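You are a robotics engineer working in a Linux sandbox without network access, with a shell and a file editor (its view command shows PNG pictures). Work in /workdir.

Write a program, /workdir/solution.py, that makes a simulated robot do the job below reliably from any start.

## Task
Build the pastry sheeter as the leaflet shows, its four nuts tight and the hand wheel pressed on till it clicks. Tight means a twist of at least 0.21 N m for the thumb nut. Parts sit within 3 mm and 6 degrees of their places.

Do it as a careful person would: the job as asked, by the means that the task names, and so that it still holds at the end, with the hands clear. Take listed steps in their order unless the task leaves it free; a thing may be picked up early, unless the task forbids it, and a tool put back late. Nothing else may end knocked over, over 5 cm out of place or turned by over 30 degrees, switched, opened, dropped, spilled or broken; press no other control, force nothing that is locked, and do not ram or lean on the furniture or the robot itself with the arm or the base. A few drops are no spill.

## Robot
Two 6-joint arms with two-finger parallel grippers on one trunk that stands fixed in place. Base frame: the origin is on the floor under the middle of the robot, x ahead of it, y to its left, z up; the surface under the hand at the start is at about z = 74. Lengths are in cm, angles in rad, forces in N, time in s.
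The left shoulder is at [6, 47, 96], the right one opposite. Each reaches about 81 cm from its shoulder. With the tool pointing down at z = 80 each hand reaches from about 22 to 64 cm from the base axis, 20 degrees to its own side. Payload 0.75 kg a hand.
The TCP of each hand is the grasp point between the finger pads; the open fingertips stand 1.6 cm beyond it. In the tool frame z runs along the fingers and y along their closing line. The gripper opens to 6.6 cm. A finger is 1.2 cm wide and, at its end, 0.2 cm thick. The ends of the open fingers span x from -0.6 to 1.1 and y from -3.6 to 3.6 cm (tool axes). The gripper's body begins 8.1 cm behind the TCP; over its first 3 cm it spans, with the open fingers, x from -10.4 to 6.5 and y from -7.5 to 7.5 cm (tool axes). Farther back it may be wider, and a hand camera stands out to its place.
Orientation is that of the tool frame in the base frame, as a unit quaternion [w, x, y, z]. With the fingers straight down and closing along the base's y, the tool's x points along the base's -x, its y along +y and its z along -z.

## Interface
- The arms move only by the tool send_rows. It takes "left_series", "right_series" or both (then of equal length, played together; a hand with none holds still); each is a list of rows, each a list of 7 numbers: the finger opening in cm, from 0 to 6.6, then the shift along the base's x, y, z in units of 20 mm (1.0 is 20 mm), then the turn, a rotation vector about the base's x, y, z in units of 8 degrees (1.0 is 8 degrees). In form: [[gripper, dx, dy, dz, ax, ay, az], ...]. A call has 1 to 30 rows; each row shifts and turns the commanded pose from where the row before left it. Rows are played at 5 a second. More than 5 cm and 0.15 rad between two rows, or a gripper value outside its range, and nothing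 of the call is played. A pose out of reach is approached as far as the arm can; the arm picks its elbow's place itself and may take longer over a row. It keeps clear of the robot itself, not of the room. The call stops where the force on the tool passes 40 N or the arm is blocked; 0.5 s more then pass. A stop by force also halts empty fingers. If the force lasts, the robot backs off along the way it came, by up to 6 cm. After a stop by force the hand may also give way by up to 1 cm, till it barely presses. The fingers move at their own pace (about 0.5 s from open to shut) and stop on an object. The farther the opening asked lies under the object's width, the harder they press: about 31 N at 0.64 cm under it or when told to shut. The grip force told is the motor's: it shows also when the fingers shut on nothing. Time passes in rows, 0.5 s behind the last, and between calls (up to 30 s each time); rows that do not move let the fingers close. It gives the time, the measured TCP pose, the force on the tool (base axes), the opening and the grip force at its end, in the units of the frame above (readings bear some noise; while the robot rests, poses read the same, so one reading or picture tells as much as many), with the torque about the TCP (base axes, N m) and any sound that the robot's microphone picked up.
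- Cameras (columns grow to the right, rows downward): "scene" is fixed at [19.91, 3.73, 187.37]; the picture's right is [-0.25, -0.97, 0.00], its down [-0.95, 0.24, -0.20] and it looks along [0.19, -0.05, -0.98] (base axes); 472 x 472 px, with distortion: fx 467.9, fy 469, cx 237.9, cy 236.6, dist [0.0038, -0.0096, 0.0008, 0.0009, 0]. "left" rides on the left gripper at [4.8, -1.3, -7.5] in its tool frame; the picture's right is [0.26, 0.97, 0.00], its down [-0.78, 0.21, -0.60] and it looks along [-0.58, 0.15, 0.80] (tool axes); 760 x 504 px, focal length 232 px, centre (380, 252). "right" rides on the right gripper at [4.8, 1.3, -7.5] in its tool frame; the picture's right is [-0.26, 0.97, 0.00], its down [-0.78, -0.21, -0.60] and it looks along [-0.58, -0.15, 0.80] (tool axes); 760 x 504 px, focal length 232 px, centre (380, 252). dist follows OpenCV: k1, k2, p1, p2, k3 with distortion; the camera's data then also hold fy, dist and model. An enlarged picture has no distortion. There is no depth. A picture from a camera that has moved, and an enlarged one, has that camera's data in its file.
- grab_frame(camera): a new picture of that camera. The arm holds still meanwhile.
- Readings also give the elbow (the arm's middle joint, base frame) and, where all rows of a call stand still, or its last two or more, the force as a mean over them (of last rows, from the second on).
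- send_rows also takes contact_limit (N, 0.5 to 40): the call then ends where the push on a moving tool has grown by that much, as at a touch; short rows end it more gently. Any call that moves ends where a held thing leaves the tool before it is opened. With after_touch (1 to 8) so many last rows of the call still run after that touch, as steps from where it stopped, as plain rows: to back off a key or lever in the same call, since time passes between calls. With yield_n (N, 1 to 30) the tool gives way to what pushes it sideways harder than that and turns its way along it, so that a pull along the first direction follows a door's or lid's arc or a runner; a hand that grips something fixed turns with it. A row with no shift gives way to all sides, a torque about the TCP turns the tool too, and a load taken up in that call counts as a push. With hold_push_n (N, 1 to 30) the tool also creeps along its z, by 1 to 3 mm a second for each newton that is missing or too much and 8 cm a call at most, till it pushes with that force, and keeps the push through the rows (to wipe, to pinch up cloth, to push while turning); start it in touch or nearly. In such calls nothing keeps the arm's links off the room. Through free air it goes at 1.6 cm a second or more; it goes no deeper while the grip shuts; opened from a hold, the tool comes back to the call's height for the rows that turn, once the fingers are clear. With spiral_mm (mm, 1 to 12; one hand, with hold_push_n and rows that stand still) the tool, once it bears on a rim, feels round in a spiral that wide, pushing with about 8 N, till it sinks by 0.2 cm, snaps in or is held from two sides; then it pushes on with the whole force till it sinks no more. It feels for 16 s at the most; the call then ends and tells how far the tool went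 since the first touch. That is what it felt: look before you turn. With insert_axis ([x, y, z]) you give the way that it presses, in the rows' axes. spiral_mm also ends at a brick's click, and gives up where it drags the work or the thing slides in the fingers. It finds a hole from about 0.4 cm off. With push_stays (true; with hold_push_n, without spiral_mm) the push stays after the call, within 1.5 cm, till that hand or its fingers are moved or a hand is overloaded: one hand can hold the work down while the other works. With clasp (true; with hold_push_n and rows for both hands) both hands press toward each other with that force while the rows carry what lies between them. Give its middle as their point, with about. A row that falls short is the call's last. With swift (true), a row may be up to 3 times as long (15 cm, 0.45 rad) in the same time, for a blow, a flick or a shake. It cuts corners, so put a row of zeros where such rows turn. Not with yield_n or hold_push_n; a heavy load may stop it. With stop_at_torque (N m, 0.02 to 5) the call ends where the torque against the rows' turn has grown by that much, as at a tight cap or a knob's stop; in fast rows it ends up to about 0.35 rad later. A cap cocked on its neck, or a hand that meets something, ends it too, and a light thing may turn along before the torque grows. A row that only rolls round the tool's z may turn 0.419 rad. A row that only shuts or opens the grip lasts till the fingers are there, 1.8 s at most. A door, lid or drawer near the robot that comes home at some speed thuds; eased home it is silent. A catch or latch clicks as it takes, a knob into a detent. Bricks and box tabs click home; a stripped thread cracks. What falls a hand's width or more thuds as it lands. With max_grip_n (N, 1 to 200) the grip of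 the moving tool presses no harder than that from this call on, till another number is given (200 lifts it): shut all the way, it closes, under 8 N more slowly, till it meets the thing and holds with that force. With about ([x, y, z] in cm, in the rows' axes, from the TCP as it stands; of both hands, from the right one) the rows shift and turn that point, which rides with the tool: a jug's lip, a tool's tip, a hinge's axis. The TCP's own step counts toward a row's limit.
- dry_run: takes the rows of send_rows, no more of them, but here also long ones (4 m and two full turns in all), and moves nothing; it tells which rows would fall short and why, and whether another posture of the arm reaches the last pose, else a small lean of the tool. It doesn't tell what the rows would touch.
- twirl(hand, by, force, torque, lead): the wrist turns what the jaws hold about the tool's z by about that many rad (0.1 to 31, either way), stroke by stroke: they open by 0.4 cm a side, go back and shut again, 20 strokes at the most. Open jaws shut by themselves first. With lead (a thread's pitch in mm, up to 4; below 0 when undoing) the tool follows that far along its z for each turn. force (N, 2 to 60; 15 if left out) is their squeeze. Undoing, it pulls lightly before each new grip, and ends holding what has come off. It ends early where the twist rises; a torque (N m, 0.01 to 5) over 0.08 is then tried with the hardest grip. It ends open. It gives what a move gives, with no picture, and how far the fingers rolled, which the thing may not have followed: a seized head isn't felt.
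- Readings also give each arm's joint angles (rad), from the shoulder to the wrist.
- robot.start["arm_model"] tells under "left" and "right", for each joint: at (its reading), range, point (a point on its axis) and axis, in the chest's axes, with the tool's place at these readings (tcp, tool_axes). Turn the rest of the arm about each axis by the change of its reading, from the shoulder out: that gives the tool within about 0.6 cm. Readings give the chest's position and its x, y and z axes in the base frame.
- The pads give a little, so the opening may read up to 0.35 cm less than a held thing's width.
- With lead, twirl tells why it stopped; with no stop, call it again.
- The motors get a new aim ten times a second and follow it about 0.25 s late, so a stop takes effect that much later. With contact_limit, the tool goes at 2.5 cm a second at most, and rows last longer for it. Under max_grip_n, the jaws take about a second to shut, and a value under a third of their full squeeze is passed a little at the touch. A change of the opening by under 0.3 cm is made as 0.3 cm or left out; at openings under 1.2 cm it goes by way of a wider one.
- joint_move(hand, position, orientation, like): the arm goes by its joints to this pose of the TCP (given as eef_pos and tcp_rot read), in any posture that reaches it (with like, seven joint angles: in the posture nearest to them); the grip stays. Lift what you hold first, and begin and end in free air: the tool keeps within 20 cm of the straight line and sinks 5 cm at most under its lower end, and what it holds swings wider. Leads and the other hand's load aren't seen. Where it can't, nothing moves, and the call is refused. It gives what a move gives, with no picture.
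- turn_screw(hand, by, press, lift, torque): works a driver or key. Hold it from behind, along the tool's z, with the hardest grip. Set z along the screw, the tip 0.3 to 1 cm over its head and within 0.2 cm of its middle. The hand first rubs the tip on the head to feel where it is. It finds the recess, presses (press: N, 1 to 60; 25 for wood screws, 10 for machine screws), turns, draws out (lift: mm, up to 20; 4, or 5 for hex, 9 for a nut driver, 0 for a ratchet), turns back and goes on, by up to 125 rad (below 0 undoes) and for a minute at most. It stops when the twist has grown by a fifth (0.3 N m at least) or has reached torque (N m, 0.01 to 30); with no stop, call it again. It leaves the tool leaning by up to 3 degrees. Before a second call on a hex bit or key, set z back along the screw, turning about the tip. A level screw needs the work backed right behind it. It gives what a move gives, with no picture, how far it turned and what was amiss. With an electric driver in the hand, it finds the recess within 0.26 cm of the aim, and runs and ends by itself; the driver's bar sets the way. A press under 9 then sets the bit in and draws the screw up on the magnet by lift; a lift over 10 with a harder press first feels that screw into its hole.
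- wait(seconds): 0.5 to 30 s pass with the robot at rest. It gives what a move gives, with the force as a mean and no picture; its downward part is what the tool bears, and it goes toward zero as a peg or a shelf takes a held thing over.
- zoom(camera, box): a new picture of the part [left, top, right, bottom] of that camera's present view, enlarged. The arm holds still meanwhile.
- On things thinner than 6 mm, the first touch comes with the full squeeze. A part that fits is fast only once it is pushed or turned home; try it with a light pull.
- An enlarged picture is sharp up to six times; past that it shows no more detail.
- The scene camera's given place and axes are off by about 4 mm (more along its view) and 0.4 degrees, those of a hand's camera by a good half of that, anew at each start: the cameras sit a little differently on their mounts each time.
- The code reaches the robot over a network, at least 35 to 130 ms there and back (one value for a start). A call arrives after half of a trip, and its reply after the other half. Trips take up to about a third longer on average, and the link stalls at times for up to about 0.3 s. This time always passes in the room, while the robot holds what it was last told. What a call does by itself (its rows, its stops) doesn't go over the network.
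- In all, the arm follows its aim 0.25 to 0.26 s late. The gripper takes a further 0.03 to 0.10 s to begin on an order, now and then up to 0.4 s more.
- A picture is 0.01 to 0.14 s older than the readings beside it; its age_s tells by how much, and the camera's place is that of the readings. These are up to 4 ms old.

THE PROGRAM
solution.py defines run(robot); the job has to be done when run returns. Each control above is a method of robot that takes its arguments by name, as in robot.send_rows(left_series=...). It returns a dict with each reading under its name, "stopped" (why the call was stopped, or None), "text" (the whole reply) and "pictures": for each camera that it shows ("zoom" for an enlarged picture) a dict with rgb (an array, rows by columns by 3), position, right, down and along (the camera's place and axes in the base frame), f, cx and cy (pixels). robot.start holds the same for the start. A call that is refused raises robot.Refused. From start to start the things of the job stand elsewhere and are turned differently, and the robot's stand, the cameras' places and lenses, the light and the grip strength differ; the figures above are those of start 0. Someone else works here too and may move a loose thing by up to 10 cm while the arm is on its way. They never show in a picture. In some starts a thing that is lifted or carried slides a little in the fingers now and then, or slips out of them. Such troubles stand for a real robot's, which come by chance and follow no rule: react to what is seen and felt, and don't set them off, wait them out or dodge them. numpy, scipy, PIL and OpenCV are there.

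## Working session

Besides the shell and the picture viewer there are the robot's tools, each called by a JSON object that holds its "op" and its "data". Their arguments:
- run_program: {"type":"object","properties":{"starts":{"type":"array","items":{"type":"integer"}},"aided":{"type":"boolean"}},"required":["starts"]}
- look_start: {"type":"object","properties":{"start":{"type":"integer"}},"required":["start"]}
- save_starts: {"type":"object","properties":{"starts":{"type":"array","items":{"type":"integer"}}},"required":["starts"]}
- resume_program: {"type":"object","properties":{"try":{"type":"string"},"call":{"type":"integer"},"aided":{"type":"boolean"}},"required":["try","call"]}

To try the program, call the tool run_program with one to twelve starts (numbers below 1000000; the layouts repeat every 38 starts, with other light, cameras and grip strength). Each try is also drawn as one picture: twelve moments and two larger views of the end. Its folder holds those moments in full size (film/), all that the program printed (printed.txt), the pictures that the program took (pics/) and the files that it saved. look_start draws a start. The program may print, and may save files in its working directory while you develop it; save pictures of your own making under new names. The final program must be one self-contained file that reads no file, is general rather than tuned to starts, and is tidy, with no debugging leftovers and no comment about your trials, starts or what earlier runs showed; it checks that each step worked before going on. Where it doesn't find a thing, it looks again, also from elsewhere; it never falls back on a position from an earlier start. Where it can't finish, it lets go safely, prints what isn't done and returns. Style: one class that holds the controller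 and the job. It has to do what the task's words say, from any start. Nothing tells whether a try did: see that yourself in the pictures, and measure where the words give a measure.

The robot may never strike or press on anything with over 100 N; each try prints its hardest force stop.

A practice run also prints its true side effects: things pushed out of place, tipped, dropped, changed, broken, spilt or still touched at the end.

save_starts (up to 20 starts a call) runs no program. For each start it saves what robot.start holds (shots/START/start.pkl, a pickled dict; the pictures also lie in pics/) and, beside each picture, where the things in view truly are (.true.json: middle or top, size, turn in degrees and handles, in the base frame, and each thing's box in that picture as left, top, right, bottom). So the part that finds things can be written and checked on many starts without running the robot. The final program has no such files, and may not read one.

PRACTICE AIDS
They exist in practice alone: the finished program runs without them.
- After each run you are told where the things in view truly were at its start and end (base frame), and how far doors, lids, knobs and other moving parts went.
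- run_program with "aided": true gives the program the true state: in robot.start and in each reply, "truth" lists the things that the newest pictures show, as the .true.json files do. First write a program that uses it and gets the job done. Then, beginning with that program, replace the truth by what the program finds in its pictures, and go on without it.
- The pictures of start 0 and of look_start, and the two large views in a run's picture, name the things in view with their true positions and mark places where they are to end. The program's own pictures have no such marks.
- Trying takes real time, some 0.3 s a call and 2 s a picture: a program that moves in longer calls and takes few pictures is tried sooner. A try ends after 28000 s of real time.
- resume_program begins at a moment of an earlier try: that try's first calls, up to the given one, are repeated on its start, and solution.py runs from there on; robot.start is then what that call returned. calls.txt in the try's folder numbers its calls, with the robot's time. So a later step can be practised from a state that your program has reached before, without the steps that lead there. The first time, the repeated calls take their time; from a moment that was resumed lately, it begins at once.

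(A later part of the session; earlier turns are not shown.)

```bash
cd /workdir; cat src/c_vision.py
```

```text
# ---------------------------------------------------------------- pictures

def camera_pose(picture):
    u, _, v = np.linalg.svd(np.c_[picture["right"], picture["down"], picture["along"]])
    return frame(u @ v, picture["position"])


def make_view(rgb, focal, centre, pose):
    """A picture ready for measuring; its blockers, in the camera's axes, hide whatever lies behind them."""
    image = cv2.GaussianBlur(rgb.astype(np.float32), (0, 0), 0.9)
    grain = length(image[::3, 2:] - image[::3, :-2], axis=2)
    return Record(rgb=rgb, image=image, focal=focal, centre=np.array(centre) - 0.5, pose=pose, blockers=sketch(),
                  size=np.array(rgb.shape[1::-1]), noise=max(0.25, np.median(grain[grain > 0])), fields={})


def pixels(view, points):
    """Where points, given in the camera's axes, appear."""
    return points[..., :2] / np.maximum(points[..., 2:], 0.1) * view.focal + view.centre


def sample(image, places):
    return cv2.remap(image, places.astype(np.float32), None, cv2.INTER_LINEAR, borderMode=cv2.BORDER_REPLICATE)


def hidden(points, shape):
    """Which points lie behind the shape's solids; both are in the camera's axes."""
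    rays = points / length(points, axis=1, keepdims=True)
    middles, radii = shape.bounds[:, :3], shape.bounds[:, 3]
    point, body = np.nonzero((middles ** 2).sum(1) - np.maximum(rays @ middles.T, 0) ** 2 < radii ** 2)
    planes = shape.planes[body]
    slope = np.einsum("ijk,ik->ij", planes[..., :3], points[point]) + 1e-9
    crossing = -(planes[..., 3] + 0.02) / slope
    enters, leaves = np.where(slope < 0, crossing, 0).max(1), np.where(slope > 0, crossing, 1).min(1)
    behind = np.zeros(len(points), bool)
    behind[point[np.maximum(enters, 0) < np.minimum(leaves, 1)]] = True
    return behind


def visible_edges(view, shape, pose):
    """The edge points of a shape that the view shows, with their pixels and their normals there."""
    local = moved(shape, inverse(view.pose) @ pose)
    sideways = np.cross(local.tangents, -local.points)
    distance = length(sideways, axis=1, keepdims=True) + 1e-9
    sideways /= distance
    radii = local.radii[:, None]
    sine = np.minimum(np.abs(radii) / distance, 1)
    points = (local.points + radii * sideways * np.sqrt(1 - sine ** 2)
              + np.abs(radii) * sine * np.cross(sideways, local.tangents))
    places, depth = pixels(view, points), np.maximum(points[:, 2:], 0.1)
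    along = local.tangents[:, :2] - points[:, :2] * local.tangents[:, 2:] / depth
    foreshortening = length(along, axis=1)
    shown = np.flatnonzero((depth[:, 0] > 2) & (foreshortening > 0.15) & (local.weights > 0)
                           & (places > 3).all(1) & (places < view.size - 4).all(1))
    for blockers in (local, view.blockers):
        shown = shown[~hidden(points[shown], blockers)]
    along = along[shown] / foreshortening[shown, None]
    return Record(points=points[shown], places=places[shown], along=along, normals=along[:, ::-1] * (-1, 1),
                  weights=local.weights[shown], span=0.12 * view.focal * foreshortening[shown] / depth[shown, 0])


def edge_peaks(view, edges, reach):
    """Offsets and strengths of the picture's edges across each edge point."""
    steps = np.arange(-reach - 2, reach + 3)
    width = np.linspace(-1, 1, 5)[:, None] * (edges.along * np.clip(edges.span, 0.7, 4)[:, None])[:, None]
    grid = (edges.places[:, None] + steps[:, None] * edges.normals[:, None])[:, :, None] + width[:, None]
    profile = sample(view.image, grid.reshape(len(grid), -1, 2)).reshape(len(grid), -1, 5, 3).mean(2)
    slope = length(profile[:, 2:] - profile[:, :-2], axis=2)
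    before, here, after = slope[:, :-2], slope[:, 1:-1], slope[:, 2:]
    peak = (here > before) & (here >= after)
    offsets = steps[2:-2] + np.where(peak, 0.5 * (before - after) / np.minimum(before - 2 * here + after, -1e-6), 0)
    strength = np.where(peak, np.maximum(here - 1.2 * view.noise, 0), 0)
    return offsets, strength / (strength + 4 * view.noise + 3)


def doubt(turns, shifts, axes=np.eye(4)):
    """Weight matrix of a pose known to so many degrees and cm about and along the given axes."""
    both = np.kron(np.eye(2), axes[:3, :3])
    return both @ np.diag(np.r_[np.radians(turns) * np.ones(3), shifts * np.ones(3)] ** -2.0) @ both.T


def nudged(pose, step):
    """The pose turned about its own origin and shifted, in the room's axes."""
    return frame(to_pose(step)[:3, :3] @ pose[:3, :3], pose[:3, 3] + step[3:])


def step_between(a, b):
    return np.r_[to_vector(b @ inverse(a))[:3], b[:3, 3] - a[:3, 3]]


def fit(view, shape, pose, prior, reaches=(10, 5, 3), expected=None):
    """Draw a shape onto the picture's edges.  The score is the share of its edges that were found."""
    expected = pose if expected is None else expected
    for reach in reaches:
        edges = visible_edges(view, shape, pose)
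        if len(edges.points) < 15:
            return Record(pose=expected, score=0.0, seen=0, weight=prior)
        offsets, strengths = edge_peaks(view, edges, reach)
        x, depth = edges.points, edges.points[:, 2:]
        pull = view.focal / depth * np.c_[edges.normals, -(edges.normals * x[:, :2]).sum(1, keepdims=True) / depth]
        pull = pull @ view.pose[:3, :3].T
        jacobian = np.c_[np.cross(carry(view.pose, x) - pose[:3, 3], pull), pull]
        back, step = step_between(pose, expected), np.zeros(6)
        for spread in np.geomspace(reach / 2, max(0.8, reach / 6), 6):
            belief = strengths * np.exp(-0.5 * ((offsets - (jacobian @ step)[:, None]) / spread) ** 2)
            total = belief.sum(1)
            weighted = jacobian.T * (0.25 * edges.weights * total / (total + 0.15) / spread ** 2)
            weight = weighted @ jacobian + prior
            step = np.linalg.solve(weight, weighted @ ((belief * offsets).sum(1) / (total + 1e-9)) + prior @ back)
        pose = nudged(pose, step)
    found = (strengths * np.exp(-0.5 * ((offsets - (jacobian @ step)[:, None]) / 1.2) ** 2)).max(1)
    return Record(pose=pose, score=np.average(found, weights=edges.weights), seen=len(found), weight=weight)


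def edge_directions(image, noise):
    """Strength (0 to 1) and direction of the edge at each pixel."""
    gx, gy = cv2.Sobel(image, -1, 1, 0, scale=0.25), cv2.Sobel(image, -1, 0, 1, scale=0.25)
    doubled = (gx * gx - gy * gy).sum(2), 2 * (gx * gy).sum(2)
    strength = np.maximum(np.sqrt(np.hypot(*doubled)) - noise, 0)
    return strength / (strength + 4 * noise + 6), 0.5 * np.arctan2(doubled[1], doubled[0])


def edge_field(view, slack):
    """For each of eight directions, how strong an edge lies within slack pixels."""
    if slack not in view.fields:
        image = cv2.GaussianBlur(view.image, (0, 0), 0.5 + slack / 5) * (1 + slack / 8)
        strength, angle = edge_directions(image, view.noise)
        disc = cv2.getStructuringElement(cv2.MORPH_ELLIPSE, (2 * slack + 1,) * 2)
        layers = (cv2.dilate(strength * np.cos(angle - k * np.pi / 8) ** 8, disc) for k in range(8))
        view.fields[slack] = np.stack([cv2.GaussianBlur(layer, (0, 0), 0.3 + slack / 2) for layer in layers])
    return view.fields[slack]


def locate(view, shape, poses, span, prior, plane=np.eye(3)[:2], tries=4):
    """Fit a shape that lies near one of the poses, shifted by up to span within the plane."""
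    scale = view.focal / length(view.pose[:3, 3] - poses[0][:3, 3])
    pitch = max(0.15, 3 / scale, span / 20)
    slack = int(np.clip(round(0.6 * pitch * scale), 1, 8))
    field, ticks = edge_field(view, slack), np.arange(-int(span / pitch), int(span / pitch) + 1) * pitch
    shifts = np.stack(np.meshgrid(ticks, ticks), -1).reshape(-1, 2) @ plane
    guesses = []
    for pose in poses:
        edges = visible_edges(view, shape, pose)
        if len(edges.points) < 15:
            continue
        some = np.linspace(0, len(edges.points) - 1, min(len(edges.points), 240)).astype(int)
        direction = np.rint(np.arctan2(*edges.normals[some].T[::-1]) / np.pi * 8).astype(int) % 8
        places = np.rint(pixels(view, edges.points[some] + (shifts @ view.pose[:3, :3])[:, None])).astype(int)
        places = np.clip(places, 0, view.size - 1)
        scores = field[direction, places[..., 1], places[..., 0]].mean(1).reshape(len(ticks), -1)
        tops = np.flatnonzero(scores >= cv2.dilate(scores, np.ones((3, 3))))
        guesses += [(scores.flat[k], shift(*shifts[k]) @ pose) for k in tops]
    guesses.sort(key=lambda guess: -guess[0])
    reaches = (5 * slack + 6, 3 * slack + 4, 7, 4, 3)
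    fits = [fit(view, shape, pose, prior, reaches) for _, pose in guesses[:tries]]
    return max(fits, key=lambda found: found.score, default=Record(pose=poses[0], score=0.0, seen=0, weight=prior))


# ---------------------------------------------------------------- finding parts on the table

CELL = 0.2
GROUND = np.stack(np.meshgrid(*(np.arange(*span, CELL) for span in WORK_AREA), indexing="ij"), -1)
ON_TABLE = doubt((0.6, 0.6, 20), (2, 2, 0.5))


def cell_of(points):
    cells = np.clip((points[..., :2] - GROUND[0, 0]) / CELL, 0, np.subtract(GROUND.shape[:2], 1))
    return tuple(np.moveaxis(cells.astype(int), -1, 0))


def from_above(view, height):
    """The work area as a map, taking all that is seen to lie at the given height."""
    places = pixels(view, carry(inverse(view.pose), np.dstack([GROUND, np.full(GROUND.shape[:2], height)])))
    return sample(view.image, places) * ((places > 0) & (places < view.size)).all(-1, keepdims=True)


def colours(image, table):
    """How much each pixel looks like each material, from 0 to 1, judged against the table's colour."""
    ratio = np.log((image + 4) / (table + 4))
    light, red, blue = ratio.mean(-1), ratio[..., 0] - ratio[..., 1], ratio[..., 2] - ratio[..., 1]
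    grey = np.interp(np.hypot(red, blue), (0.15, 0.3), (1, 0))
    return {"red": np.interp(red - np.maximum(-blue, 0), (0.1, 0.35), (0, 1)),
            "yellow": np.interp(-blue - np.maximum(red, 0), (0.1, 0.35), (0, 1)),
            "green": np.interp(-red, (0.08, 0.22), (0, 1)),
            "black": grey * np.interp(light, (-0.55, -0.2), (1, 0)),
            "white": grey * np.interp(light, (-0.8, -0.4, 0.15), (0, 0.5, 1)),
            "steel": grey * np.interp(light, (-1.4, -0.8), (0, 1)),
            "wood": np.interp(np.minimum(red, -blue), (0.04, 0.14), (0, 1)) * np.interp(red, (0.6, 0.8), (1, 0)),
            "table": grey * np.interp(light, (-0.65, -0.45, 0.3, 0.45), (0, 1, 1, 0))}


def outline(shape, pose, flatten, size):
    """A mask of what a shape covers; flatten takes points in the room to the mask's columns and rows."""
    mask = np.zeros(size, np.uint8)
    corners = np.rint(16 * flatten(carry(pose, shape.corners))).astype(np.int32)
    for polygon in corners.reshape(len(shape.planes), -1, 2):
        cv2.fillConvexPoly(mask, cv2.convexHull(polygon), 255, cv2.LINE_AA, 4)
    return mask.astype(np.float32) / 255


def footprint(shape, pose, eye=(0, 0, 1e6)):
    """The map cells that a shape covers, seen from straight above or from a given place."""
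    def flatten(points):
        ground = eye + (points - eye) * (TABLE - eye[2]) / (points[:, 2:] - eye[2])
        return (ground[:, :2] - GROUND[0, 0])[:, ::-1] / CELL
    return outline(shape, pose, flatten, GROUND.shape[:2]) > 0.5


def silhouette_kernels(shape, pose, ray, level, half):
    """Weights for both edge layers, its own colour and the colour round it, of a shape seen along a ray."""
    mask = outline(shape, pose, lambda p: (p - (p[:, 2:] - level) * ray / ray[2])[:, 1::-1] / CELL + half,
                   (2 * half + 1,) * 2)
    soft = cv2.GaussianBlur(mask, (0, 0), 1.2)
    gx, gy = cv2.Sobel(soft, -1, 1, 0), cv2.Sobel(soft, -1, 0, 1)
    slope = np.hypot(gx, gy) + 1e-6
    rim = cv2.dilate(mask, np.ones((7, 7))) - mask
    return ((gx * gx - gy * gy) / slope / slope.sum(), 2 * gx * gy / slope / slope.sum(),
            0.5 * mask / mask.sum() - 0.15 * rim / rim.sum(), 0.4 * rim / rim.sum())


def on_stand(part, pose):
    return part.stand is not None and abs(pose[2, 3] - TABLE - part.stances[0][2, 3]) < 0.5


def likely_places(view, part, rest, table, free):
    """Poses at which a part's silhouette and colour match the map, the best first."""
    body = sketch(planes=part.shape.planes[:1], corners=part.shape.corners[:16])
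    corners = carry(rest, body.corners)
    level, extent = corners[:, 2].mean(), length(corners[:, :2], axis=1).max()
    image = from_above(view, level)
    strength, angle = edge_directions(image, 1.5 * view.noise)
    looks = colours(image, table)
    layers = np.float32([strength * np.cos(2 * angle), strength * np.sin(2 * angle), looks[part.colour],
                         looks["wood" if on_stand(part, rest) else "table"]])
    half = int((extent + np.ptp(corners[:, 2])) / CELL) + 5
    layers = np.pad(layers, ((0, 0), (half, half), (half, half)))
    yaws = [0.0] if (part is NUT or part is WHEEL) and rest[2, 2] > 0.9 else np.arange(0, np.pi, 0.6 / extent)
    best, heading = np.zeros(free.shape), np.zeros(free.shape)
    rows, columns = 155, 150
    for i, j in product(range(0, free.shape[0], rows), range(0, free.shape[1], columns)):
        patch = np.s_[i:i + rows, j:j + columns]
        around = layers[:, i:i + rows + 2 * half, j:j + columns + 2 * half]
        if not (around[2, half:-half, half:-half] * free[patch] > 0.5).any():
            continue
        ray = np.r_[GROUND[patch].mean((0, 1)), level] - view.pose[:3, 3]
        for yaw in yaws:
            kernels = silhouette_kernels(body, spin(2, yaw) @ rest, ray, level, half)
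            score = sum(cv2.matchTemplate(layer, kernel, cv2.TM_CCORR) for layer, kernel in zip(around, kernels))
            heading[patch][score > best[patch]] = yaw
            best[patch] = np.maximum(best[patch], score)
    best *= free
    tops = np.argwhere((best >= cv2.dilate(best, np.ones((11, 11)))) & (best > 0.45))
    return [shift(*GROUND[i, j], 0) @ spin(2, heading[i, j]) @ rest
            for i, j in sorted(tops, key=lambda cell: -best[tuple(cell)])]


def colour_match(view, part, pose, table, ground):
    """How well a part shows its own colour, and one of the ground's colours round it."""
    corners = part.shape.corners[:16]
    middle = corners.mean(0)
    spokes = np.r_[corners, (corners + np.roll(corners, 1, 0)) / 2, (corners + np.roll(corners, 8, 0)) / 2] - middle
    inner = (middle + spokes * np.linspace(0.3, 0.8, 4)[:, None, None]).reshape(-1, 3)
    outer = middle + spokes + 1.2 * spokes / length(spokes, axis=1, keepdims=True)
    shares = []
    for points, names in ((inner, [part.colour]), (outer, ground)):
        points = carry(inverse(view.pose) @ pose, points)
        shown = ~hidden(points, view.blockers)
        looks = colours(sample(view.image, pixels(view, points)[None]), table[cell_of(pose[:3, 3])])
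        shares.append(np.max([looks[name][0] for name in names], 0)[shown].sum() / max(shown.sum(), 1))
    return np.interp(shares[0], (0.1, 0.7), (0.3, 1)) * np.interp(shares[1], (0.1, 0.55), (0.5, 1))


def poses_round(pose, degrees):
    """The pose turned about the upright through its own origin."""
    return shift(*pose[:3, 3]) @ turn(2, list(degrees)) @ frame(pose[:3, :3])


def recognise(view, part, pose, table, span=0.8, headings=(0,)):
    """Fit a part that rests near a pose; the score counts both its edges and its colour."""
    found = locate(view, part.shape, poses_round(pose, headings), span, ON_TABLE, tries=3)
    ground = ["table"] if not on_stand(part, pose) else ["table", "wood"] if part is BED else ["wood"]
    found.score *= colour_match(view, part, found.pose, table, ground)
    return found


def make_out(view, part, pose, span):
    """Fit a part that lies near a pose in any of its stances, or leans on something there."""
    middle = carry(pose, part.shape.corners[:16]).mean(0)
    place = upright(frame(pose[:3, :3], middle), TABLE)
    headings = range(0, 360, 12) if part is WHEEL or part is NUT else (0, -8, 8)
    fits = [locate(view, part.shape, poses_round(place, headings) @ stance, span, doubt((1, 1, 10), (2, 2, 0.2)))
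            for stance in part.stances]
    best = max(fits, key=lambda found: found.score)
    leans = [turn(0, roll) @ turn(1, pitch) for roll, pitch in product((0, -20, 20, -40, 40), (0, -12, 12))]
    for stance in part.stances if best.score < 0.6 else []:
        found = locate(view, part.shape, lifted(place, 0.5) @ leans @ stance, span, doubt(12, 1.0), tries=6)
        found.score -= 0.08
        best = max(best, found, key=lambda found: found.score)
    return best


def find(view, part, rest, count, table, free):
    """Fits of a kind of part on the map's free cells, the best first and none overlapping another."""
    fits = [recognise(view, part, pose, table, 1.2, part.headings)
            for pose in likely_places(view, part, rest, table, free)[:2 * count + 6]]
    free, chosen = free.copy(), []
    for found in sorted(fits, key=lambda found: -found.score):
        mask = footprint(part.shape, found.pose)
        if found.score > 0.25 and mask.any() and free[mask].mean() > 0.8:
            free[mask] = False
            chosen.append(found)
    return chosen[:count]


def stub_evidence(view, pose):
    """How much the picture looks like an axle where a roller's long stub would be."""
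    grid = np.array(list(product(np.linspace(10.5, 12.4, 12), np.linspace(-1.1, 1.1, 15), (0,))))
    strip = sample(view.image, pixels(view, carry(inverse(view.pose) @ pose, grid)).reshape(12, 15, 2))
    return length(np.diff(np.median(np.log(strip + 10), 0), axis=0), axis=1).sum()


def counter_top(view):
    """Maps of the table's colour and of the cells that show bare table."""
    image = from_above(view, TABLE)
    middle = (np.abs(GROUND - (45, -8)) < (15, 42)).all(-1) & image.any(-1)
    typical = np.median(image[middle], 0) if middle.any() else np.full(3, 128.0)
    smooth = (colours(image, typical)["steel"] > 0.5) & (edge_directions(image, 1.5 * view.noise)[0] < 0.45)
    _, labels = cv2.connectedComponents(cv2.erode(smooth.astype(np.uint8), np.ones((3, 3))), connectivity=4)
    sizes = np.bincount(labels[middle], minlength=labels.max() + 1)
    sizes[0] = 0
    bare = sizes[labels] > 0.15 * sizes.max()
    known = np.float32(np.dstack([image, np.ones(bare.shape)]) * bare[..., None])
    spread = cv2.GaussianBlur(known, (0, 0), 10) + 0.05 * cv2.GaussianBlur(known, (0, 0), 40) + 1e-4 * np.r_[typical, 1]
    return np.float32(spread[..., :3] / spread[..., 3:]), bare
```

```bash
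cd /workdir; cat src/d_planning.py src/e_motion.py
```

```text
# ---------------------------------------------------------------- choosing grasps

HOPELESS, RELAY = 65.0, 5.0
TAKING, LEAVING, NUT_OPENING = (1.2,), (0.0, 0.6), 4.2
TIGHT, LEAST_TIGHT = 0.30, 0.23  # N m over the twist that the wrist shows when a nut runs free
BULK = np.array([(x, side * y, z) for side in (1, -1) for x, y, z in (
    (-2.8, 7.6, -7.4), (2.5, 7.6, -7.4), (6.4, 2.4, -6.9), (-10.5, 2.3, -9.4), (-11.4, 2.3, -12.3), (0, 3.5, -23.0))])


def strain(hand, tools):
    """What it costs an arm to hold its tool at the poses: stretch, joint limits, lean, and the things round it."""
    joints, stretch = joints_for(hand.side, tools)
    joints = joints - hand.offsets
    room = np.minimum(joints - JOINT_LIMITS[0], JOINT_LIMITS[1] - joints).min(-1)
    bulk = carry(tools, BULK)
    x, _, z = np.moveaxis(bulk, -1, 0)
    beyond = (x - 0.25 * (z - TABLE)).max(-1) - np.maximum(hand.far_edge, tools[..., 0, 3] + 3)
    lean = np.degrees(np.arccos(np.clip(-tools[..., 2, 2], -1, 1)))
    return (np.interp(stretch, (52, 56, 58.3, FULL_STRETCH, 59.4), (0, 0.5, 3, 10, 100))
            + np.interp(room, (-0.02, 0, 0.2), (100, 3, 0)) + np.interp(beyond, (0, 3, 5), (0, 10, 100))
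            + np.interp(z.min(-1) - TABLE, (0.5, 1, 2.5, 6), (100, 8, 2, 0)) + (lean / 35) ** 2
            + np.interp(off_the_robot(bulk).min(-1), (-0.1, 0, 1.5), (100, 2, 0)))


def vantages(hand, target):
    """Tool poses above everything from which a hand's camera sees a point, and the camera's distances from it."""
    towards = np.degrees(np.arctan2(*(target - SHOULDER[hand.side])[1::-1]))
    spots = np.array([shift(*target[:2], z) @ turn(2, towards + side) @ shift(-back, 0, 0) @ turn(2, -side)
                      for z, side, back in product((94, 99), (-50, 0, 50), (0, 7, 14, 21))])
    leans = turn(0, [-25, 0, 25])[:, None, None] @ turn(1, [0, -15, -30])[:, None] @ turn(2, np.arange(0, 360, 30))
    tools = (spots[:, None] @ leans.reshape(-1, 4, 4) @ FINGERS_DOWN).reshape(-1, 4, 4)
    ray = carry(inverse(tools @ hand.mount), target[None])[:, 0]
    good = ((strain(hand, tools) < 3) & (joints_for(hand.side, tools)[1] < 57) & (np.abs(ray[:, 0]) < 0.6 * ray[:, 2])
            & (np.abs(ray[:, 1] + 0.2 * ray[:, 2]) < 0.3 * ray[:, 2]) & (carry(tools, BULK)[..., 2].min(1) > 94))
    return tools[good], length(ray[good], axis=1)


def crowding(gaps):
    return np.interp(gaps, (0.03, 0.15, 0.5, 1.0), (100, 3, 0.5, 0))


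def spread_for(grasp, slack):
    return round(min(grasp.width + slack, WIDEST), 1)


def site(poses, world, slacks, entry=3.0, fall=0.0, way=UP, tilts=0.0):
    """Where a part is taken or left: its poses there, their tilts, and the slacks that the fingers will have."""
    return Record(poses=poses, world=world, slacks=slacks, entry=entry, fall=fall, way=way, known={},
                  tilts=tilts + np.zeros(len(poses)))


def site_strain(hand, grasp_poses, place):
    tools = place.poses @ grasp_poses[..., None, :, :]
    return np.maximum(strain(hand, tools), strain(hand, lifted(tools, place.entry + 1, place.way))) + place.tilts / 2


def approach(hand, grasp, place):
    """The best way for a hand with a grasp to work at a site: the part's pose, and how early to let go."""
    key = hand.side, grasp.pose.tobytes()
    if key not in place.known:
        best, costs = Record(cost=HOPELESS, pose=None, fall=0.0), site_strain(hand, grasp.pose, place)
        for k in np.argsort(costs)[:8]:
            if costs[k] >= best.cost:
                break
            low, high = np.maximum((0, place.fall), 0.045 * place.tilts[k])
            falls = np.linspace(low, high, int((high - low) / 0.3) + 1)
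            tools = lifted(place.poses[k] @ grasp.pose, np.r_[falls, high + 1.5, high + 3.5], place.way)
            gaps = np.min([clearance(gripper(spread_for(grasp, slack)), tools, place.world, 1.3)
                           for slack in place.slacks], 0) - np.r_[0 * falls, 0.15, 0.3]
            totals = costs[k] + crowding(np.minimum.accumulate(gaps[::-1])[::-1][:-2]) + 1.5 * falls
            if totals.min() < best.cost:
                best = Record(cost=totals.min(), pose=place.poses[k], fall=falls[totals.argmin()])
        place.known[key] = best
    return place.known[key]


def least(outcomes):
    return min(filter(None, outcomes), key=lambda outcome: outcome.cost, default=None)


def ranked(options, rough, exact):
    """The outcomes of the options from the cheapest up.  An exact cost is never under the rough one."""
    waiting = []
    for k in [*np.argsort(rough)[:np.sum(np.less(rough, HOPELESS))], None]:
        while waiting and waiting[0][0] < (HOPELESS if k is None else rough[k]):
            yield heapq.heappop(waiting)[2]
        if k is not None:
            outcome = exact(*options[k])
            heapq.heappush(waiting, (outcome.cost, k, outcome))


def cheapest(options, rough, exact, patience=np.inf):
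    """The best outcome that turns up before so many workable options have been tried; None if all are hopeless."""
    best, lowest = None, HOPELESS
    for k in np.argsort(rough):
        if rough[k] >= lowest or patience <= 0:
            break
        outcome = exact(*options[k])
        if outcome.cost < lowest:
            best, lowest = outcome, outcome.cost
        patience -= outcome.cost < HOPELESS
    return best


def ways(hand, holds, places, part=None):
    """The ways in which a hand can work at all the sites with one grasp, from the best on."""
    extra = np.array([grasp.cost for grasp in holds]) + (part.doubt if part else 0.0)
    poses = np.reshape([grasp.pose for grasp in holds], (-1, 4, 4))

    def exact(grasp, cost):
        for place in places:
            cost += approach(hand, grasp, place).cost if cost < HOPELESS else 0
        return Record(cost=cost, part=part, hand=hand, grasp=grasp, meeting=None,
                      pose=approach(hand, grasp, places[0]).pose if places else None)

    return ranked(list(zip(holds, extra)), extra + sum(site_strain(hand, poses, place).min(1) for place in places), exact)


def meeting_in_air(part, giver, give, taker, take, world):
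    """A pose in which one hand can hold a part out for the other."""
    aloft = shift(0, 0, 200)
    holding = moved(gripper(spread_for(give, 1.2)), aloft @ give.pose)
    tools = [aloft @ part.alike @ take.pose @ shift(0, 0, -back) for back in (0, 2.5, 5)]
    tools += [lifted(tools[0], back, give.pose[:3, 2]) for back in (2.5, 5)]
    gaps = np.min([clearance(gripper(spread_for(take, 1.2)), poses, holding, 2.0) for poses in tools], 0)
    if gaps.max() < 1.0:
        return None
    turns, gaps = part.alike[gaps >= 1.0], gaps[gaps >= 1.0]
    takes = turns @ take.pose
    tilts = np.array([pointing_down(give.pose[:3, 2] + tool[:3, 2]) for tool in takes])
    spots = np.array([shift(x, y, z) @ turn(2, yaw) for x, y, z, yaw in
                      product((30, 38), (-10, 0, 10), (86, 96), range(0, 360, 20))])
    poses = spots[:, None] @ tilts
    costs = (strain(giver, poses @ give.pose) + strain(taker, poses @ takes) + 3 * (2.0 - gaps)
             + (poses[..., 2, 3] - 86) / 10)

    def exact(k, j):
        gap = min(clearance(shape, np.array([poses[k, j] @ local]), world)[0] for shape, local in (
            (part.shape, np.eye(4)), (gripper(WIDEST), give.pose), (gripper(WIDEST), takes[j])))
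        return Record(cost=costs[k, j] + np.interp(gap, (1, 3), (100, 0)), pose=poses[k, j], taker=taker, take=take,
                      turn=turns[j])

    return cheapest(list(enumerate(costs.argmin(1))), costs.min(1), exact)


def meeting_on_table(part, giver, give, taker, take, world, poses):
    """A free spot at which one hand can set a part down for the other, or for itself."""
    alike = part.alike[part.alike[:, 2, 2] > 0.99][::2 if len(part.alike) > 4 else 1]
    poses = poses[(strain(giver, poses @ give.pose) < 12) & (length(poses[:, :3, 3] - SHOULDER[taker.side], axis=1) < 72)]
    costs = strain(giver, poses @ give.pose) + strain(taker, poses[:, None] @ alike @ take.pose).min(1)

    def exact(pose):
        way = approach(giver, give, site(pose[None], world, LEAVING, fall=0.9 * (part is BED)))
        cost = way.cost + (approach(taker, take, site(pose @ alike, world, TAKING)).cost if way.pose is not None else 0)
        return Record(cost=cost, pose=pose, fall=way.fall, taker=None)

    some = np.argsort(costs)[:150]
    return cheapest(poses[some, None], costs[some], exact, 6)


def best_stroke(hand, nut, world):
    """The arc over which a hand can best turn a nut clockwise, leaning towards its shoulder if it has to.

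    The more it leans, the more samples of the twist it takes to tell when the nut is tight.
    """
    best, angles = Record(worth=0.0), np.arange(0, -4 * np.pi, -0.1)
    for lean in (0, -10, 10, -20, 20, -30, 30):
        grasp = turn(1, lean) @ FINGERS_DOWN @ shift(0, 0, -1.1)
        grasp = lifted(grasp, 0.35 - fingertip_level(grasp, 2.7))
        tools = nut @ spin(2, angles) @ grasp
        costs = strain(hand, tools)
        good = (costs < 3.5) & (clearance(gripper(NUT_OPENING), tools, world, 1.0) > 0.15)
        for run in np.split(np.arange(len(angles)), np.flatnonzero(~good)):
            run = run[good[run]]
            worth = len(run) / (3 + costs[run].mean()) if len(run) > 4 else 0.0
            if worth > best.worth:
                best = Record(worth=worth, hand=hand, grasp=spin(2, angles[run[0]]) @ grasp, arc=0.1 * (len(run) - 1),
                              samples=1 + abs(lean) // 6)
    return best


class Sheeter:
    """The controller of both arms and the job that they do."""

    def __init__(self, robot):
        self.robot, self.reading = robot, robot.start
        self.hands = [self.new_hand(side) for side in SHOULDER]
        self.base, self.parts, self.stands, self.bare = None, [], [], None
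        self.scene_error, self.misses, self.fallen = np.eye(4), [], set()
        self.lenses = {camera: Record(focal=picture["f"], centre=np.array([picture["cx"], picture["cy"]]),
                                      size=np.array(picture["rgb"].shape[1::-1]))
                       for camera, picture in robot.start["pictures"].items()}

    def new_hand(self, side):
        hand = Record(side=side, offsets=np.zeros(6), skew=np.eye(4), aim=None, opening=WIDEST, far_edge=FAR_EDGE,
                      way_out=UP, part=None, grasp=None, sightings=[])
        hand.mount = inverse(tool_at(side, self.joints(hand))) @ camera_pose(self.reading["pictures"][side])
        return hand

    # ------------------------------------------------------------ moving

    def joints(self, hand):
        """The joint angles, made finer by the other readings."""
        side, reading = hand.side, self.reading
        rough = np.delete(reading[side + "_joint angles"], 2) * JOINT_SIGNS[side]
        trials = rough + 1e-5 * np.eye(7, 6, -1)
        elbow, _, tool = arm_frames(side, trials)
        rotation = Rotation.from_quat(np.roll(reading[side + "_tcp_rot"], -1)).as_matrix()
        misfit = np.c_[(tool[:, :3, 3] - reading[side + "_eef_pos"]) / 0.012,
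                       (elbow[:, :3, 3] - reading[side + "_elbow"]) / 0.015,
                       (tool[:, :3, :3] - rotation).reshape(7, 9) / 0.0012, (trials - rough) / 0.0008]
        return rough - np.linalg.lstsq((misfit[1:] - misfit[0]).T / 1e-5, misfit[0], rcond=None)[0]

    def tool(self, hand):
        """Where the tool truly is."""
        return tool_at(hand.side, self.joints(hand) + hand.offsets)

    def posture(self, hand, tool, limit=FULL_STRETCH + 0.4):
        return joints_for(hand.side, tool, limit)[0] - hand.offsets

    def width(self, hand):
        return self.reading[hand.side + "_grip_width"]

    def send(self, hand, aims, **options):
        """Command the joint angles, one row each.  A stop raises RuntimeError."""
        for first in range(0, len(aims), 30):
            batch = np.array([hand.aim, *aims[first:first + 30]])
            tools = tool_at(hand.side, batch)
            steps = [step_between(a, b) for a, b in zip(tools, tools[1:])]
            rows = [np.r_[hand.opening, step[3:] / 2, np.degrees(step[:3]) / 8].tolist() for step in steps]
            self.reading = self.robot.send_rows(**{hand.side + "_series": rows}, **options)
            hand.aim = batch[-1]
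            short = re.search(r"short by ([\d.]+) cm and ([\d.]+) rad", self.reading["text"])
            if self.reading["stopped"] or short and float(short[1]) + 8 * float(short[2]) > 0.5:
                hand.aim = self.joints(hand)
                raise RuntimeError(self.reading["stopped"] or f"the {hand.side} arm fell short")

    def seek(self, hand, way, force=6):
        """Press against the way out and feel round in a spiral until the held part sinks."""
        self.reading = self.robot.send_rows(**{hand.side + "_series": [[hand.opening, 0, 0, 0, 0, 0, 0]] * 2},
                                            hold_push_n=force, spiral_mm=4, insert_axis=(-way).tolist())
        hand.aim = self.joints(hand)

    def set_jaws(self, hand, opening, force=200):
        if opening != hand.opening:
            hand.opening = float(min(opening, WIDEST))
            self.send(hand, [hand.aim] * 2, max_grip_n=force)

    def follow(self, hand, postures, pace=4.0, learn=False, **options):
        """Go through the postures at pace cm a row, leading each joint's command by its friction."""
        here, aims = self.joints(hand), [hand.aim]
        for goal in postures:
            sense = np.sign(goal - here) * (np.abs(goal - here) * JOINT_LEVERS > 0.025)
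            here = np.where(sense, goal, here)
            middle, half = joint_play(hand.side, here, hand.part.kind.mass if hand.part else 0.0)
            fine = np.linspace(aims[-1], here + middle + sense * half, 41)
            tools = tool_at(hand.side, fine)
            change = np.abs(fine[1] - fine[0])
            effort = np.maximum.reduce([
                length(np.diff(tools[:, :3, 3], axis=0), axis=1) / pace,
                length(np.diff(tools[:, :3, :3], axis=0), axis=(1, 2)) / np.sqrt(2) / min(0.14, pace / 8),
                change[1:3].max() / np.interp(fine[1:, 2], (0.6, 1.0, 1.4), (0.02, 0.05, 0.15)),
                np.full(40, change.max() / 0.2 + 1e-9)])
            spent = np.r_[0, np.cumsum(effort)]
            shares = np.interp(np.linspace(0, spent[-1], int(spent[-1]) + 2)[1:], spent, np.linspace(0, 1, 41))
            aims += list(fine[0] + np.outer(shares, fine[-1] - fine[0]))
        self.send(hand, aims[1:] + [aims[-1]], **options)
        if learn:
            hand.aim = hand.aim - 0.6 * np.clip(here - self.joints(hand), -0.5 / JOINT_LEVERS, 0.5 / JOINT_LEVERS)

    def slide(self, hand, goal, pace=1.0, learn=False, **options):
        """Move the tool in a straight line."""
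        start = self.tool(hand)
        step = step_between(start, goal)
        count = int(max(length(step[3:]) / pace, length(step[:3]) / 0.1)) + 1
        tools = np.array([nudged(start, step * k / count) for k in range(1, count + 1)])
        self.follow(hand, self.posture(hand, tools), pace * 2.5, learn, **options)

    def settle(self, hand, goal, tolerance=0.08, way=UP):
        """Slide to a pose in free air and correct until the readings agree, across the way above all."""
        for _ in range(5):
            error = step_between(self.tool(hand), goal)
            if max(length(np.cross(error[3:], way)), length(error[3:]) / 2.5, 8 * length(error[:3])) < tolerance:
                break
            self.slide(hand, goal, 0.8, learn=True)

    def standing(self, stands=True):
        """Shapes and poses of all that is known to stand on the table."""
        things = [(part.kind.shape, part.pose) for part in self.parts if not self.holder(part)]
        return things + self.stands * stands + ([] if self.base is None else [(BASE.shape, self.base)])

    def world(self, hand=None):
        """All that stands in the way; for a given hand, the other hand does too."""
        others = [(self.hand_shape(other), self.tool(other)) for other in self.hands if hand and other is not hand]
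        return join(sketch(), *(moved(*thing) for thing in self.standing() + others))

    def holder(self, part):
        return next((hand for hand in self.hands if hand.part is part), None)

    def hand_shape(self, hand):
        shape = gripper(round(max(hand.opening, self.width(hand)), 1))
        return join(shape, moved(hand.part.kind.shape, inverse(hand.grasp.pose))) if hand.part else shape

    def travel(self, hand, goal, margin=2.0):
        """Go to a tool pose by the lowest way that keeps clear of everything: straight up, across, and down."""
        start, shape, world = self.tool(hand), self.hand_shape(hand), self.world(hand)
        ends = clearance(shape, np.array([start, goal]), world, margin)

        def gap(postures):
            tools = tool_at(hand.side, postures + hand.offsets)
            return min(clearance(shape, tools[k:k + 6], world, margin).min() for k in range(0, len(tools), 6))

        def climb(tool, level):
            rise = max(level - tool[2, 3], 0)
            limit = max(58.0, joints_for(hand.side, tool)[1])
            return self.posture(hand, lifted(tool, np.linspace(0, rise, int(np.ceil(rise / 3)) + 1)), limit)

        best = Record(spare=-np.inf)
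        for level in (0, 84, 88, 92, 96, 100, 105, 112):
            up, down = climb(start, level), climb(goal, level)
            across = np.linspace(up[-1], down[-1], int((np.abs(up[-1] - down[-1]) * JOINT_LEVERS).sum() / 2.5) + 2)
            spare = min(gap(across) - 0.9 * margin, gap(up) - 0.7 * ends[0] + 0.3, gap(down) - 0.7 * ends[1] + 0.3)
            if spare > best.spare + 0.05:
                best = Record(spare=spare, legs=(up[1:], across[-1:], down[-2::-1]))
            if spare >= 0:
                break
        if best.spare < 0.2 - 0.9 * margin:
            raise RuntimeError(f"the {hand.side} arm has no clear way")
        for leg in best.legs:
            if len(leg):
                self.follow(hand, leg, 3.5 if hand.part else 4.5)

    def parking(self, hand):
        inward = -np.sign(SHOULDER[hand.side][1])
        return shift(*SHOULDER[hand.side]) @ turn(2, 80 * inward) @ shift(24, 0, 5) @ FINGERS_DOWN

    def park(self, hand):
        """Fold the arm over the robot's own platform, out of the way and out of the picture."""
        if apart(self.tool(hand), self.parking(hand))[0] > 6:
            self.travel(hand, self.parking(hand), 3.0)

    def take_command(self, hand, lowest):
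        """Send a hand in free air to a pose near its own, so that its commanded pose is known."""
        tool = self.tool(hand)
        hand.aim = self.posture(hand, lifted(tool, max(lowest - tool[2, 3], 0.5)), 57.0)
        tool = tool_at(hand.side, hand.aim)
        quaternion = np.roll(Rotation.from_matrix(tool[:3, :3]).as_quat(), 1)
        self.reading = self.robot.joint_move(hand=hand.side, position=tool[:3, 3].tolist(),
                                             orientation=quaternion.tolist())

    def wake(self):
        for hand in self.hands:
            self.take_command(hand, 103.0)
        for hand in self.hands:
            self.park(hand)
```

```bash
cd /workdir; cat src/f_looking.py src/g_choosing.py
```

```text
    # ------------------------------------------------------------ looking

    def zoom(self, camera, centre, half):
        """An enlarged picture round a pixel; half is half its height, and it is kept inside the picture."""
        size = self.lenses[camera].size
        half = size / size[1] * min(half, size[1] / 2)
        centre = np.clip(centre, half, size - half)
        box_corners = np.rint(np.r_[centre - half, centre + half]).astype(int).tolist()
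        return self.robot.zoom(camera=camera, box=box_corners)["pictures"]["zoom"]

    def scene_view(self):
        """The work area as one picture, put together from enlarged pieces."""
        whole = self.robot.grab_frame(camera="scene")["pictures"]["scene"]
        lens, pose = self.lenses["scene"], camera_pose(whole)
        grid = np.array(list(product(*(np.linspace(*span, 30) for span in WORK_AREA), (TABLE,))))
        places = pixels(lens, carry(inverse(pose), grid))
        places = places[((places > 0) & (places < lens.size)).all(1)]
        coarse = cv2.resize(whole["rgb"], None, fx=3, fy=3).astype(np.float32)
        canvas = coarse.copy()
        third = lens.size[1] / 3
        for cell in np.unique(places // third, axis=0):
            piece = self.zoom("scene", (cell + 0.5) * third, third / 2 + 4)
            scale = 3 * lens.focal / piece["f"]
            offset = 3 * lens.centre - 0.5 - scale * (np.array([piece["cx"], piece["cy"]]) - 0.5)
            warp = np.c_[scale * np.eye(2), offset], canvas.shape[1::-1]
            fine = cv2.warpAffine(piece["rgb"].astype(np.float32), *warp)
            covered = cv2.warpAffine(np.ones(piece["rgb"].shape[:2], np.float32), *warp) > 0.999
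            canvas[covered] = fine[covered] * np.median((coarse[covered] + 1) / (fine[covered] + 1), 0)
        view = make_view(canvas, 3 * lens.focal, 3 * lens.centre, self.scene_error @ pose)
        view.hand = None
        return view

    def hand_view(self, hand, points=None, margin=1.5):
        """A picture from a hand's camera, enlarged to the points if any are given."""
        lens = self.lenses[hand.side]
        centre, half = lens.centre, lens.size[1]
        if points is not None:
            local = carry(inverse(self.tool(hand) @ hand.mount @ hand.skew), points)
            pad = margin * lens.focal / np.maximum(local[:, 2:], 3)
            low, high = (np.clip(pixels(lens, local) + sign * pad, 0, lens.size) for sign in (-1, 1))
            centre = (low.min(0) + high.max(0)) / 2
            half = max(90, *((high.max(0) - low.min(0)) / 2 * lens.size[1] / lens.size))
        picture = self.zoom(hand.side, centre, half)
        joints = joints_for(hand.side, camera_pose(picture) @ inverse(hand.mount), 60.5)[0]
        tool = tool_at(hand.side, joints + hand.offsets)
        view = make_view(picture["rgb"], picture["f"], (picture["cx"], picture["cy"]),
                         tool @ hand.mount @ hand.skew)
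        view.hand, view.joints, view.tool = hand, joints, tool
        return view

    def aimed_at(self, view, part=None):
        """The view with everything but the given part, or the base, standing in the way."""
        things = [(other.kind.shape, other.pose) for other in self.parts if other is not part and not self.holder(other)]
        if part is not None and self.base is not None:
            things.append((BASE.shape, self.base))
        for hand in self.hands:
            fingers = gripper(round(self.width(hand), 1))
            if hand is view.hand:
                fingers = sketch(planes=fingers.planes[-4:] - (0, 0, 0, 0.15), bounds=fingers.bounds[-4:])
            things.append((fingers, self.tool(hand)))
            if hand.part and hand.part is not part:
                things.append((hand.part.kind.shape, self.tool(hand) @ inverse(hand.grasp.pose)))
        view.blockers = join(*(moved(shape, inverse(view.pose) @ pose) for shape, pose in things))
        return view

    def close_view(self, hand, part, margin=1.5):
        return self.aimed_at(self.hand_view(hand, carry(part.pose, part.kind.shape.corners), margin), part)

    def spot(self, view):
        """Add the parts that the view shows and that are not known yet."""
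        table, _ = counter_top(view)
        for sought in KINDS[1:]:
            alike = (LONG_ROLLER, SHORT_ROLLER) if sought is SHORT_ROLLER else (sought,)
            wanted = [k for k in alike for _ in range(k.count - sum(part.kind is k for part in self.parts))]
            if not wanted or sought is LONG_ROLLER:
                continue
            free = ~np.any([footprint(shape, pose) for shape, pose in self.standing(stands=False)], 0)
            self.aimed_at(view, sought)
            fallen = any(k.name in self.fallen for k in wanted)
            fits = [(found, stance) for stance in sought.stances[:None if fallen else 1]
                    for found in find(view, sought, shift(0, 0, TABLE) @ stance, len(wanted) + 2, table, free)
                    if sum(length(found.pose[:2, 3] - place) < 2 for name, place in self.misses
                           if name in [k.name for k in alike]) < 2]
            places = []
            for found, stance in sorted(fits, key=lambda both: -both[0].score):
                pose = upright(found.pose @ inverse(stance), TABLE) @ stance
                if len(places) < len(wanted) and all(length(pose[:2, 3] - other[:2, 3]) > 2 for other, _ in places):
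                    places.append((pose, found.score))
            if wanted[0] is LONG_ROLLER:
                places = [(max(pose @ turn(2, [0, 180]), key=lambda end: stub_evidence(view, end)), score)
                          for pose, score in places]
                places.sort(key=lambda place: -stub_evidence(view, place[0]))
            self.parts += [Record(kind=k, pose=pose, seat=None, fast=False, relays=0, unsure=fallen,
                                  doubt=20 * max(0.0, 0.5 - score))
                           for k, (pose, score) in zip(wanted, places)]

    def overview(self):
        for hand in self.hands:
            self.park(hand)
        return self.scene_view()

    def find_base(self):
        view = self.overview()
        table, bare = counter_top(view)
        bases = find(view, BASE, shift(0, 0, TABLE), 1, table, np.ones(bare.shape, bool))
        if not bases:
            raise RuntimeError("the base is not to be seen")
        self.base = upright(bases[0].pose, TABLE)

    def survey(self):
        """Look over the whole table, forget the parts that are gone from their places, and find the missing ones."""
        view = self.overview()
        table, _ = counter_top(view)
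        for part in [part for part in self.loose() if part.pose[2, 3] < TABLE + 4.6]:
            found = recognise(self.aimed_at(view, part), part.kind, part.pose, table)
            view.blockers = sketch()
            if found.score < 0.25 and found.seen > 0.6 * len(visible_edges(view, part.kind.shape, part.pose).points):
                self.forget(part)
        self.spot(view)
        self.map_table(view)

    def sweep(self, sought):
        """Look for a kind of part with the hands' cameras, first round the machine."""
        targets = [np.array([x, y, TABLE]) for x, y in product((28, 42, 56), range(-52, 45, 16))]
        for target in sorted(targets, key=lambda target: length(target - self.base[:3, 3])):
            hand = min(self.hands, key=lambda hand: length(target - SHOULDER[hand.side]))
            if self.look_from_above(hand, target):
                self.spot(self.hand_view(hand, target + rectangle((-12, 12), (-12, 12), 0)))
            if any(part.kind is sought for part in self.loose()):
                return

    def look_from_above(self, hand, target):
        """Bring a hand's camera close over a point; False if the arm cannot."""
        tools, distances = vantages(hand, target)
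        if len(tools):
            self.make_room(hand)
            self.travel(hand, tools[np.argmin(distances + strain(hand, tools))], 4.0)
        return len(tools) > 0

    def loose(self):
        return [part for part in self.parts if not (part.seat or self.holder(part))]

    def forget(self, part):
        self.parts = [other for other in self.parts if other is not part]

    def map_table(self, view):
        """Note the stands, and where the table is bare or only hidden by a known part."""
        known = [pose[:2, 3] for _, pose in self.stands]
        self.stands += [(part.kind.stand, part.pose) for part in self.parts if on_stand(part.kind, part.pose)
                        and all(length(part.pose[:2, 3] - place) > 3 for place in known)]
        covered = np.any([footprint(*thing, view.pose[:3, 3]) for thing in self.standing()], 0)
        bare = counter_top(view)[1] | cv2.dilate(covered.astype(np.uint8), np.ones((13, 13)))
        self.bare = cv2.morphologyEx(bare, cv2.MORPH_CLOSE, np.ones((7, 7))) > 0
        behind = np.abs(GROUND[0, :, 1] - self.base[1, 3]) < 25
        for hand in self.hands:
            hand.far_edge = max(FAR_EDGE, np.percentile((GROUND[..., 0] * self.bare).max(0)[behind], 10) - 2)

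    # ------------------------------------------------------------ calibrating

    def lookouts(self, hand, target):
        """The vantages of a point from which a hand learns the most about its arm."""
        tools, distance = vantages(hand, target)
        joints = joints_for(hand.side, tools)[0]
        errors = 1e-3 * np.diag(ARM_ERRORS)
        cameras = tool_at(hand.side, joints[:, None] + errors[:, :6]) @ hand.mount @ [to_pose(e[6:]) for e in errors]
        motions = shift(*-target) @ cameras @ inverse(tools @ hand.mount)[:, None] @ shift(*target)
        effects = 1e3 * np.c_[20 * motions[..., (2, 0, 1), (1, 2, 0)], motions[..., :3, 3]]
        effects = np.concatenate([effects, np.tile(np.eye(6)[2:5], (len(tools), 1, 1))], 1)
        gains = effects @ effects.transpose(0, 2, 1) / (0.03 * (distance / 25) ** 2)[:, None, None] ** 2
        chosen = []
        for _ in range(5):
            chosen.append(np.argmax(np.linalg.slogdet(np.eye(15) + gains[chosen].sum(0) + gains)[1]))
        return tools[sorted(chosen, key=lambda k: joints[k, 5])]

    def sight_base(self, hand, span, prior):
        """Fit the base in a hand's picture; what the picture says of the camera's place comes with it."""
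        view = self.aimed_at(self.hand_view(hand, carry(self.base, BASE.shape.corners), span + 1))
        found = locate(view, BASE.shape, poses_round(self.base, (0, -4, 4) if span > 2 else (0,)), span, prior)
        found.view, found.seen_as = view, inverse(view.pose) @ found.pose
        return found

    def adjust(self):
        """Find the joint offsets, the cameras' skew and the base's place that explain all sightings best."""
        floor = inverse(doubt(0.06, 0.03))
        sightings = [(k, hand, found, np.linalg.cholesky(inverse(inverse(found.weight) + floor)).T)
                     for k, hand in enumerate(self.hands) for found in hand.sightings]

        def unpack(x):
            return x[:24].reshape(2, 12) * ARM_ERRORS, nudged(self.base, np.r_[0, 0, x[24] / 10, x[25:], 0])

        def misfit(x):
            arms, base = unpack(x)
            errors = [root @ step_between(base, tool_at(hand.side, found.view.joints + arms[k, :6]) @ hand.mount
                                          @ to_pose(arms[k, 6:]) @ found.seen_as) for k, hand, found, root in sightings]
            return np.r_[np.ravel(errors), x[:24], x[24:] / 3]

        solution = least_squares(misfit, np.zeros(27), loss="soft_l1", f_scale=2.0)
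        arms, self.base = unpack(solution.x)
        for hand, arm in zip(self.hands, arms):
            hand.offsets, hand.skew = arm[:6], to_pose(arm[6:])
        return np.sqrt((solution.fun[:-27].reshape(-1, 6) ** 2).mean(1))

    def calibrate(self):
        """Let each arm look at the base from several postures, and learn where its tool truly is."""
        first_guess = self.base
        for hand in self.hands:
            hand.sightings = []
        for hand in sorted(self.hands, key=lambda hand: length(self.base[:3, 3] - SHOULDER[hand.side])):
            for tool in self.lookouts(hand, self.base[:3, 3] + 4 * UP):
                self.travel(hand, tool, 4.0)
                found = self.sight_base(hand, 5.0 if len(hand.sightings) < 2 else 2.0, doubt(5, 3))
                if found.score > 0.3:
                    hand.sightings.append(found)
                    misfits = self.adjust()
            self.park(hand)
            if len(hand.sightings) < 3 or np.median(misfits) > 3:
                raise RuntimeError("the sightings of the base do not agree")
        self.scene_error = shift(*(self.base - first_guess)[:3, 3]) @ self.scene_error
        self.base = max(self.base @ turn(2, [0, 180]), key=self.base_evidence)
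        for hand in self.hands:
            hand.sightings = []

    def base_evidence(self, base):
        fits = (fit(found.view, BASE.shape, found.pose @ inverse(self.base) @ base, doubt(0.3, 0.1), (3,))
                for hand in self.hands for found in hand.sightings)
        return sum(found.score for found in fits)

    # ------------------------------------------------------------ choosing

    def seat_site(self, seat):
        way = self.base[:3, :3] @ seat.way
        return site(self.base @ seat.poses, self.world(), LEAVING, seat.entry, seat.fall, way, seat.tilts)

    def free_spots(self, part, stance):
        """Poses in which a kind of part would have room on the bare table."""
        free = self.bare.copy()
        for shape, pose in self.standing():
            free[footprint(shape, pose)] = False
        room = CELL * cv2.distanceTransform(np.pad(free, 1).astype(np.uint8), cv2.DIST_L2, 5)[1:-1, 1:-1]
        spots = np.array([shift(x, y, TABLE) for x, y in GROUND[::8, ::8][room[::8, ::8] > 1.5]]).reshape(-1, 1, 4, 4)
        poses = (spots @ turn(2, np.arange(0, 360, 30)) @ stance).reshape(-1, 4, 4)
        return poses[room[cell_of(carry(poses, part.shape.dots))].min(1) > 0.7]

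    def picks(self, part, world, count, goal=None):
        """For each hand, the best few ways to take a part, or to go on holding it; with a goal, to mount it too."""
        holder = self.holder(part)
        holds = [holder.grasp] if holder else part.kind.grasps + part.kind.rescues * (part.kind.name in self.fallen)
        places = [] if holder else [site(part.pose @ part.kind.alike, world, TAKING)]
        if goal:
            holds, places = [grasp for grasp in holds if grasp.final], places + [goal]
        return [way for hand in ([holder] if holder else self.hands)
                for way in islice(ways(hand, holds, places, part), count)]

    def machine_before(self, seat):
        """The machine as it will stand when a seat is to be filled."""
        earlier = SEATS[:[other is seat for other in SEATS].index(True)]
        return join(moved(BASE.shape, self.base), *(moved(s.kind.shape, self.base @ s.pose) for s in earlier))

    def plan(self, parts, seat, ahead=False):
        """The best way to bring one of the parts to its seat: a pick, and a meeting if one grasp will not do.

        With ahead, the seat's turn has not come, and the part is only to be laid ready for it.
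        """
        goal, world, spots = self.seat_site(seat), self.world(), self.free_spots(seat.kind, np.eye(4))
        goal.world = self.machine_before(seat) if ahead else world
        later = join(world, goal.world) if ahead else world
        best = least(way for part in parts * (not ahead) for way in self.picks(part, world, 1, goal))
        limit = best.cost - 1 - 2 * RELAY * best.part.relays if best else HOPELESS
        if limit < RELAY:
            return best

        def onward(pick, take):
            """What the next grasp costs at the seat; one that only stands a fallen part up need not get there."""
            rescue = pick.grasp.square is None and not pick.grasp.final
            return RELAY + (min(take.cost, 3 * RELAY) if rescue else take.cost)

        def relayed(pick, take):
            both = seat.kind, pick.hand, pick.grasp, take.hand, take.grasp, later
            meeting = meeting_on_table(*both, spots) if take.grasp.sink or not seat.kind.stand else None
            if not (meeting or ahead or take.grasp.sink or take.hand is pick.hand):
                meeting = meeting_in_air(*both)
            cost = pick.cost + onward(pick, take) + (meeting.cost / 2 if meeting else HOPELESS)
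            return Record(**{**vars(pick), "meeting": meeting, "cost": cost})

        count = None if seat.kind.stand else 20
        holds = [grasp for grasp in seat.kind.grasps if grasp.final]
        pairs = [(pick, take) for pick, take in product(
            [pick for part in parts for pick in self.picks(part, world, count)],
            [take for hand in self.hands for take in islice(ways(hand, holds, [goal]), count)])
            if pick.cost + onward(pick, take) < limit]
        other = cheapest(pairs, [pick.cost + onward(pick, take) for pick, take in pairs], relayed, 6)
        return other if other and other.cost < limit + 1 else best

    def pick_cost(self, part, world):
        return min((way.cost for way in self.picks(part, world, 1)), default=HOPELESS)
```

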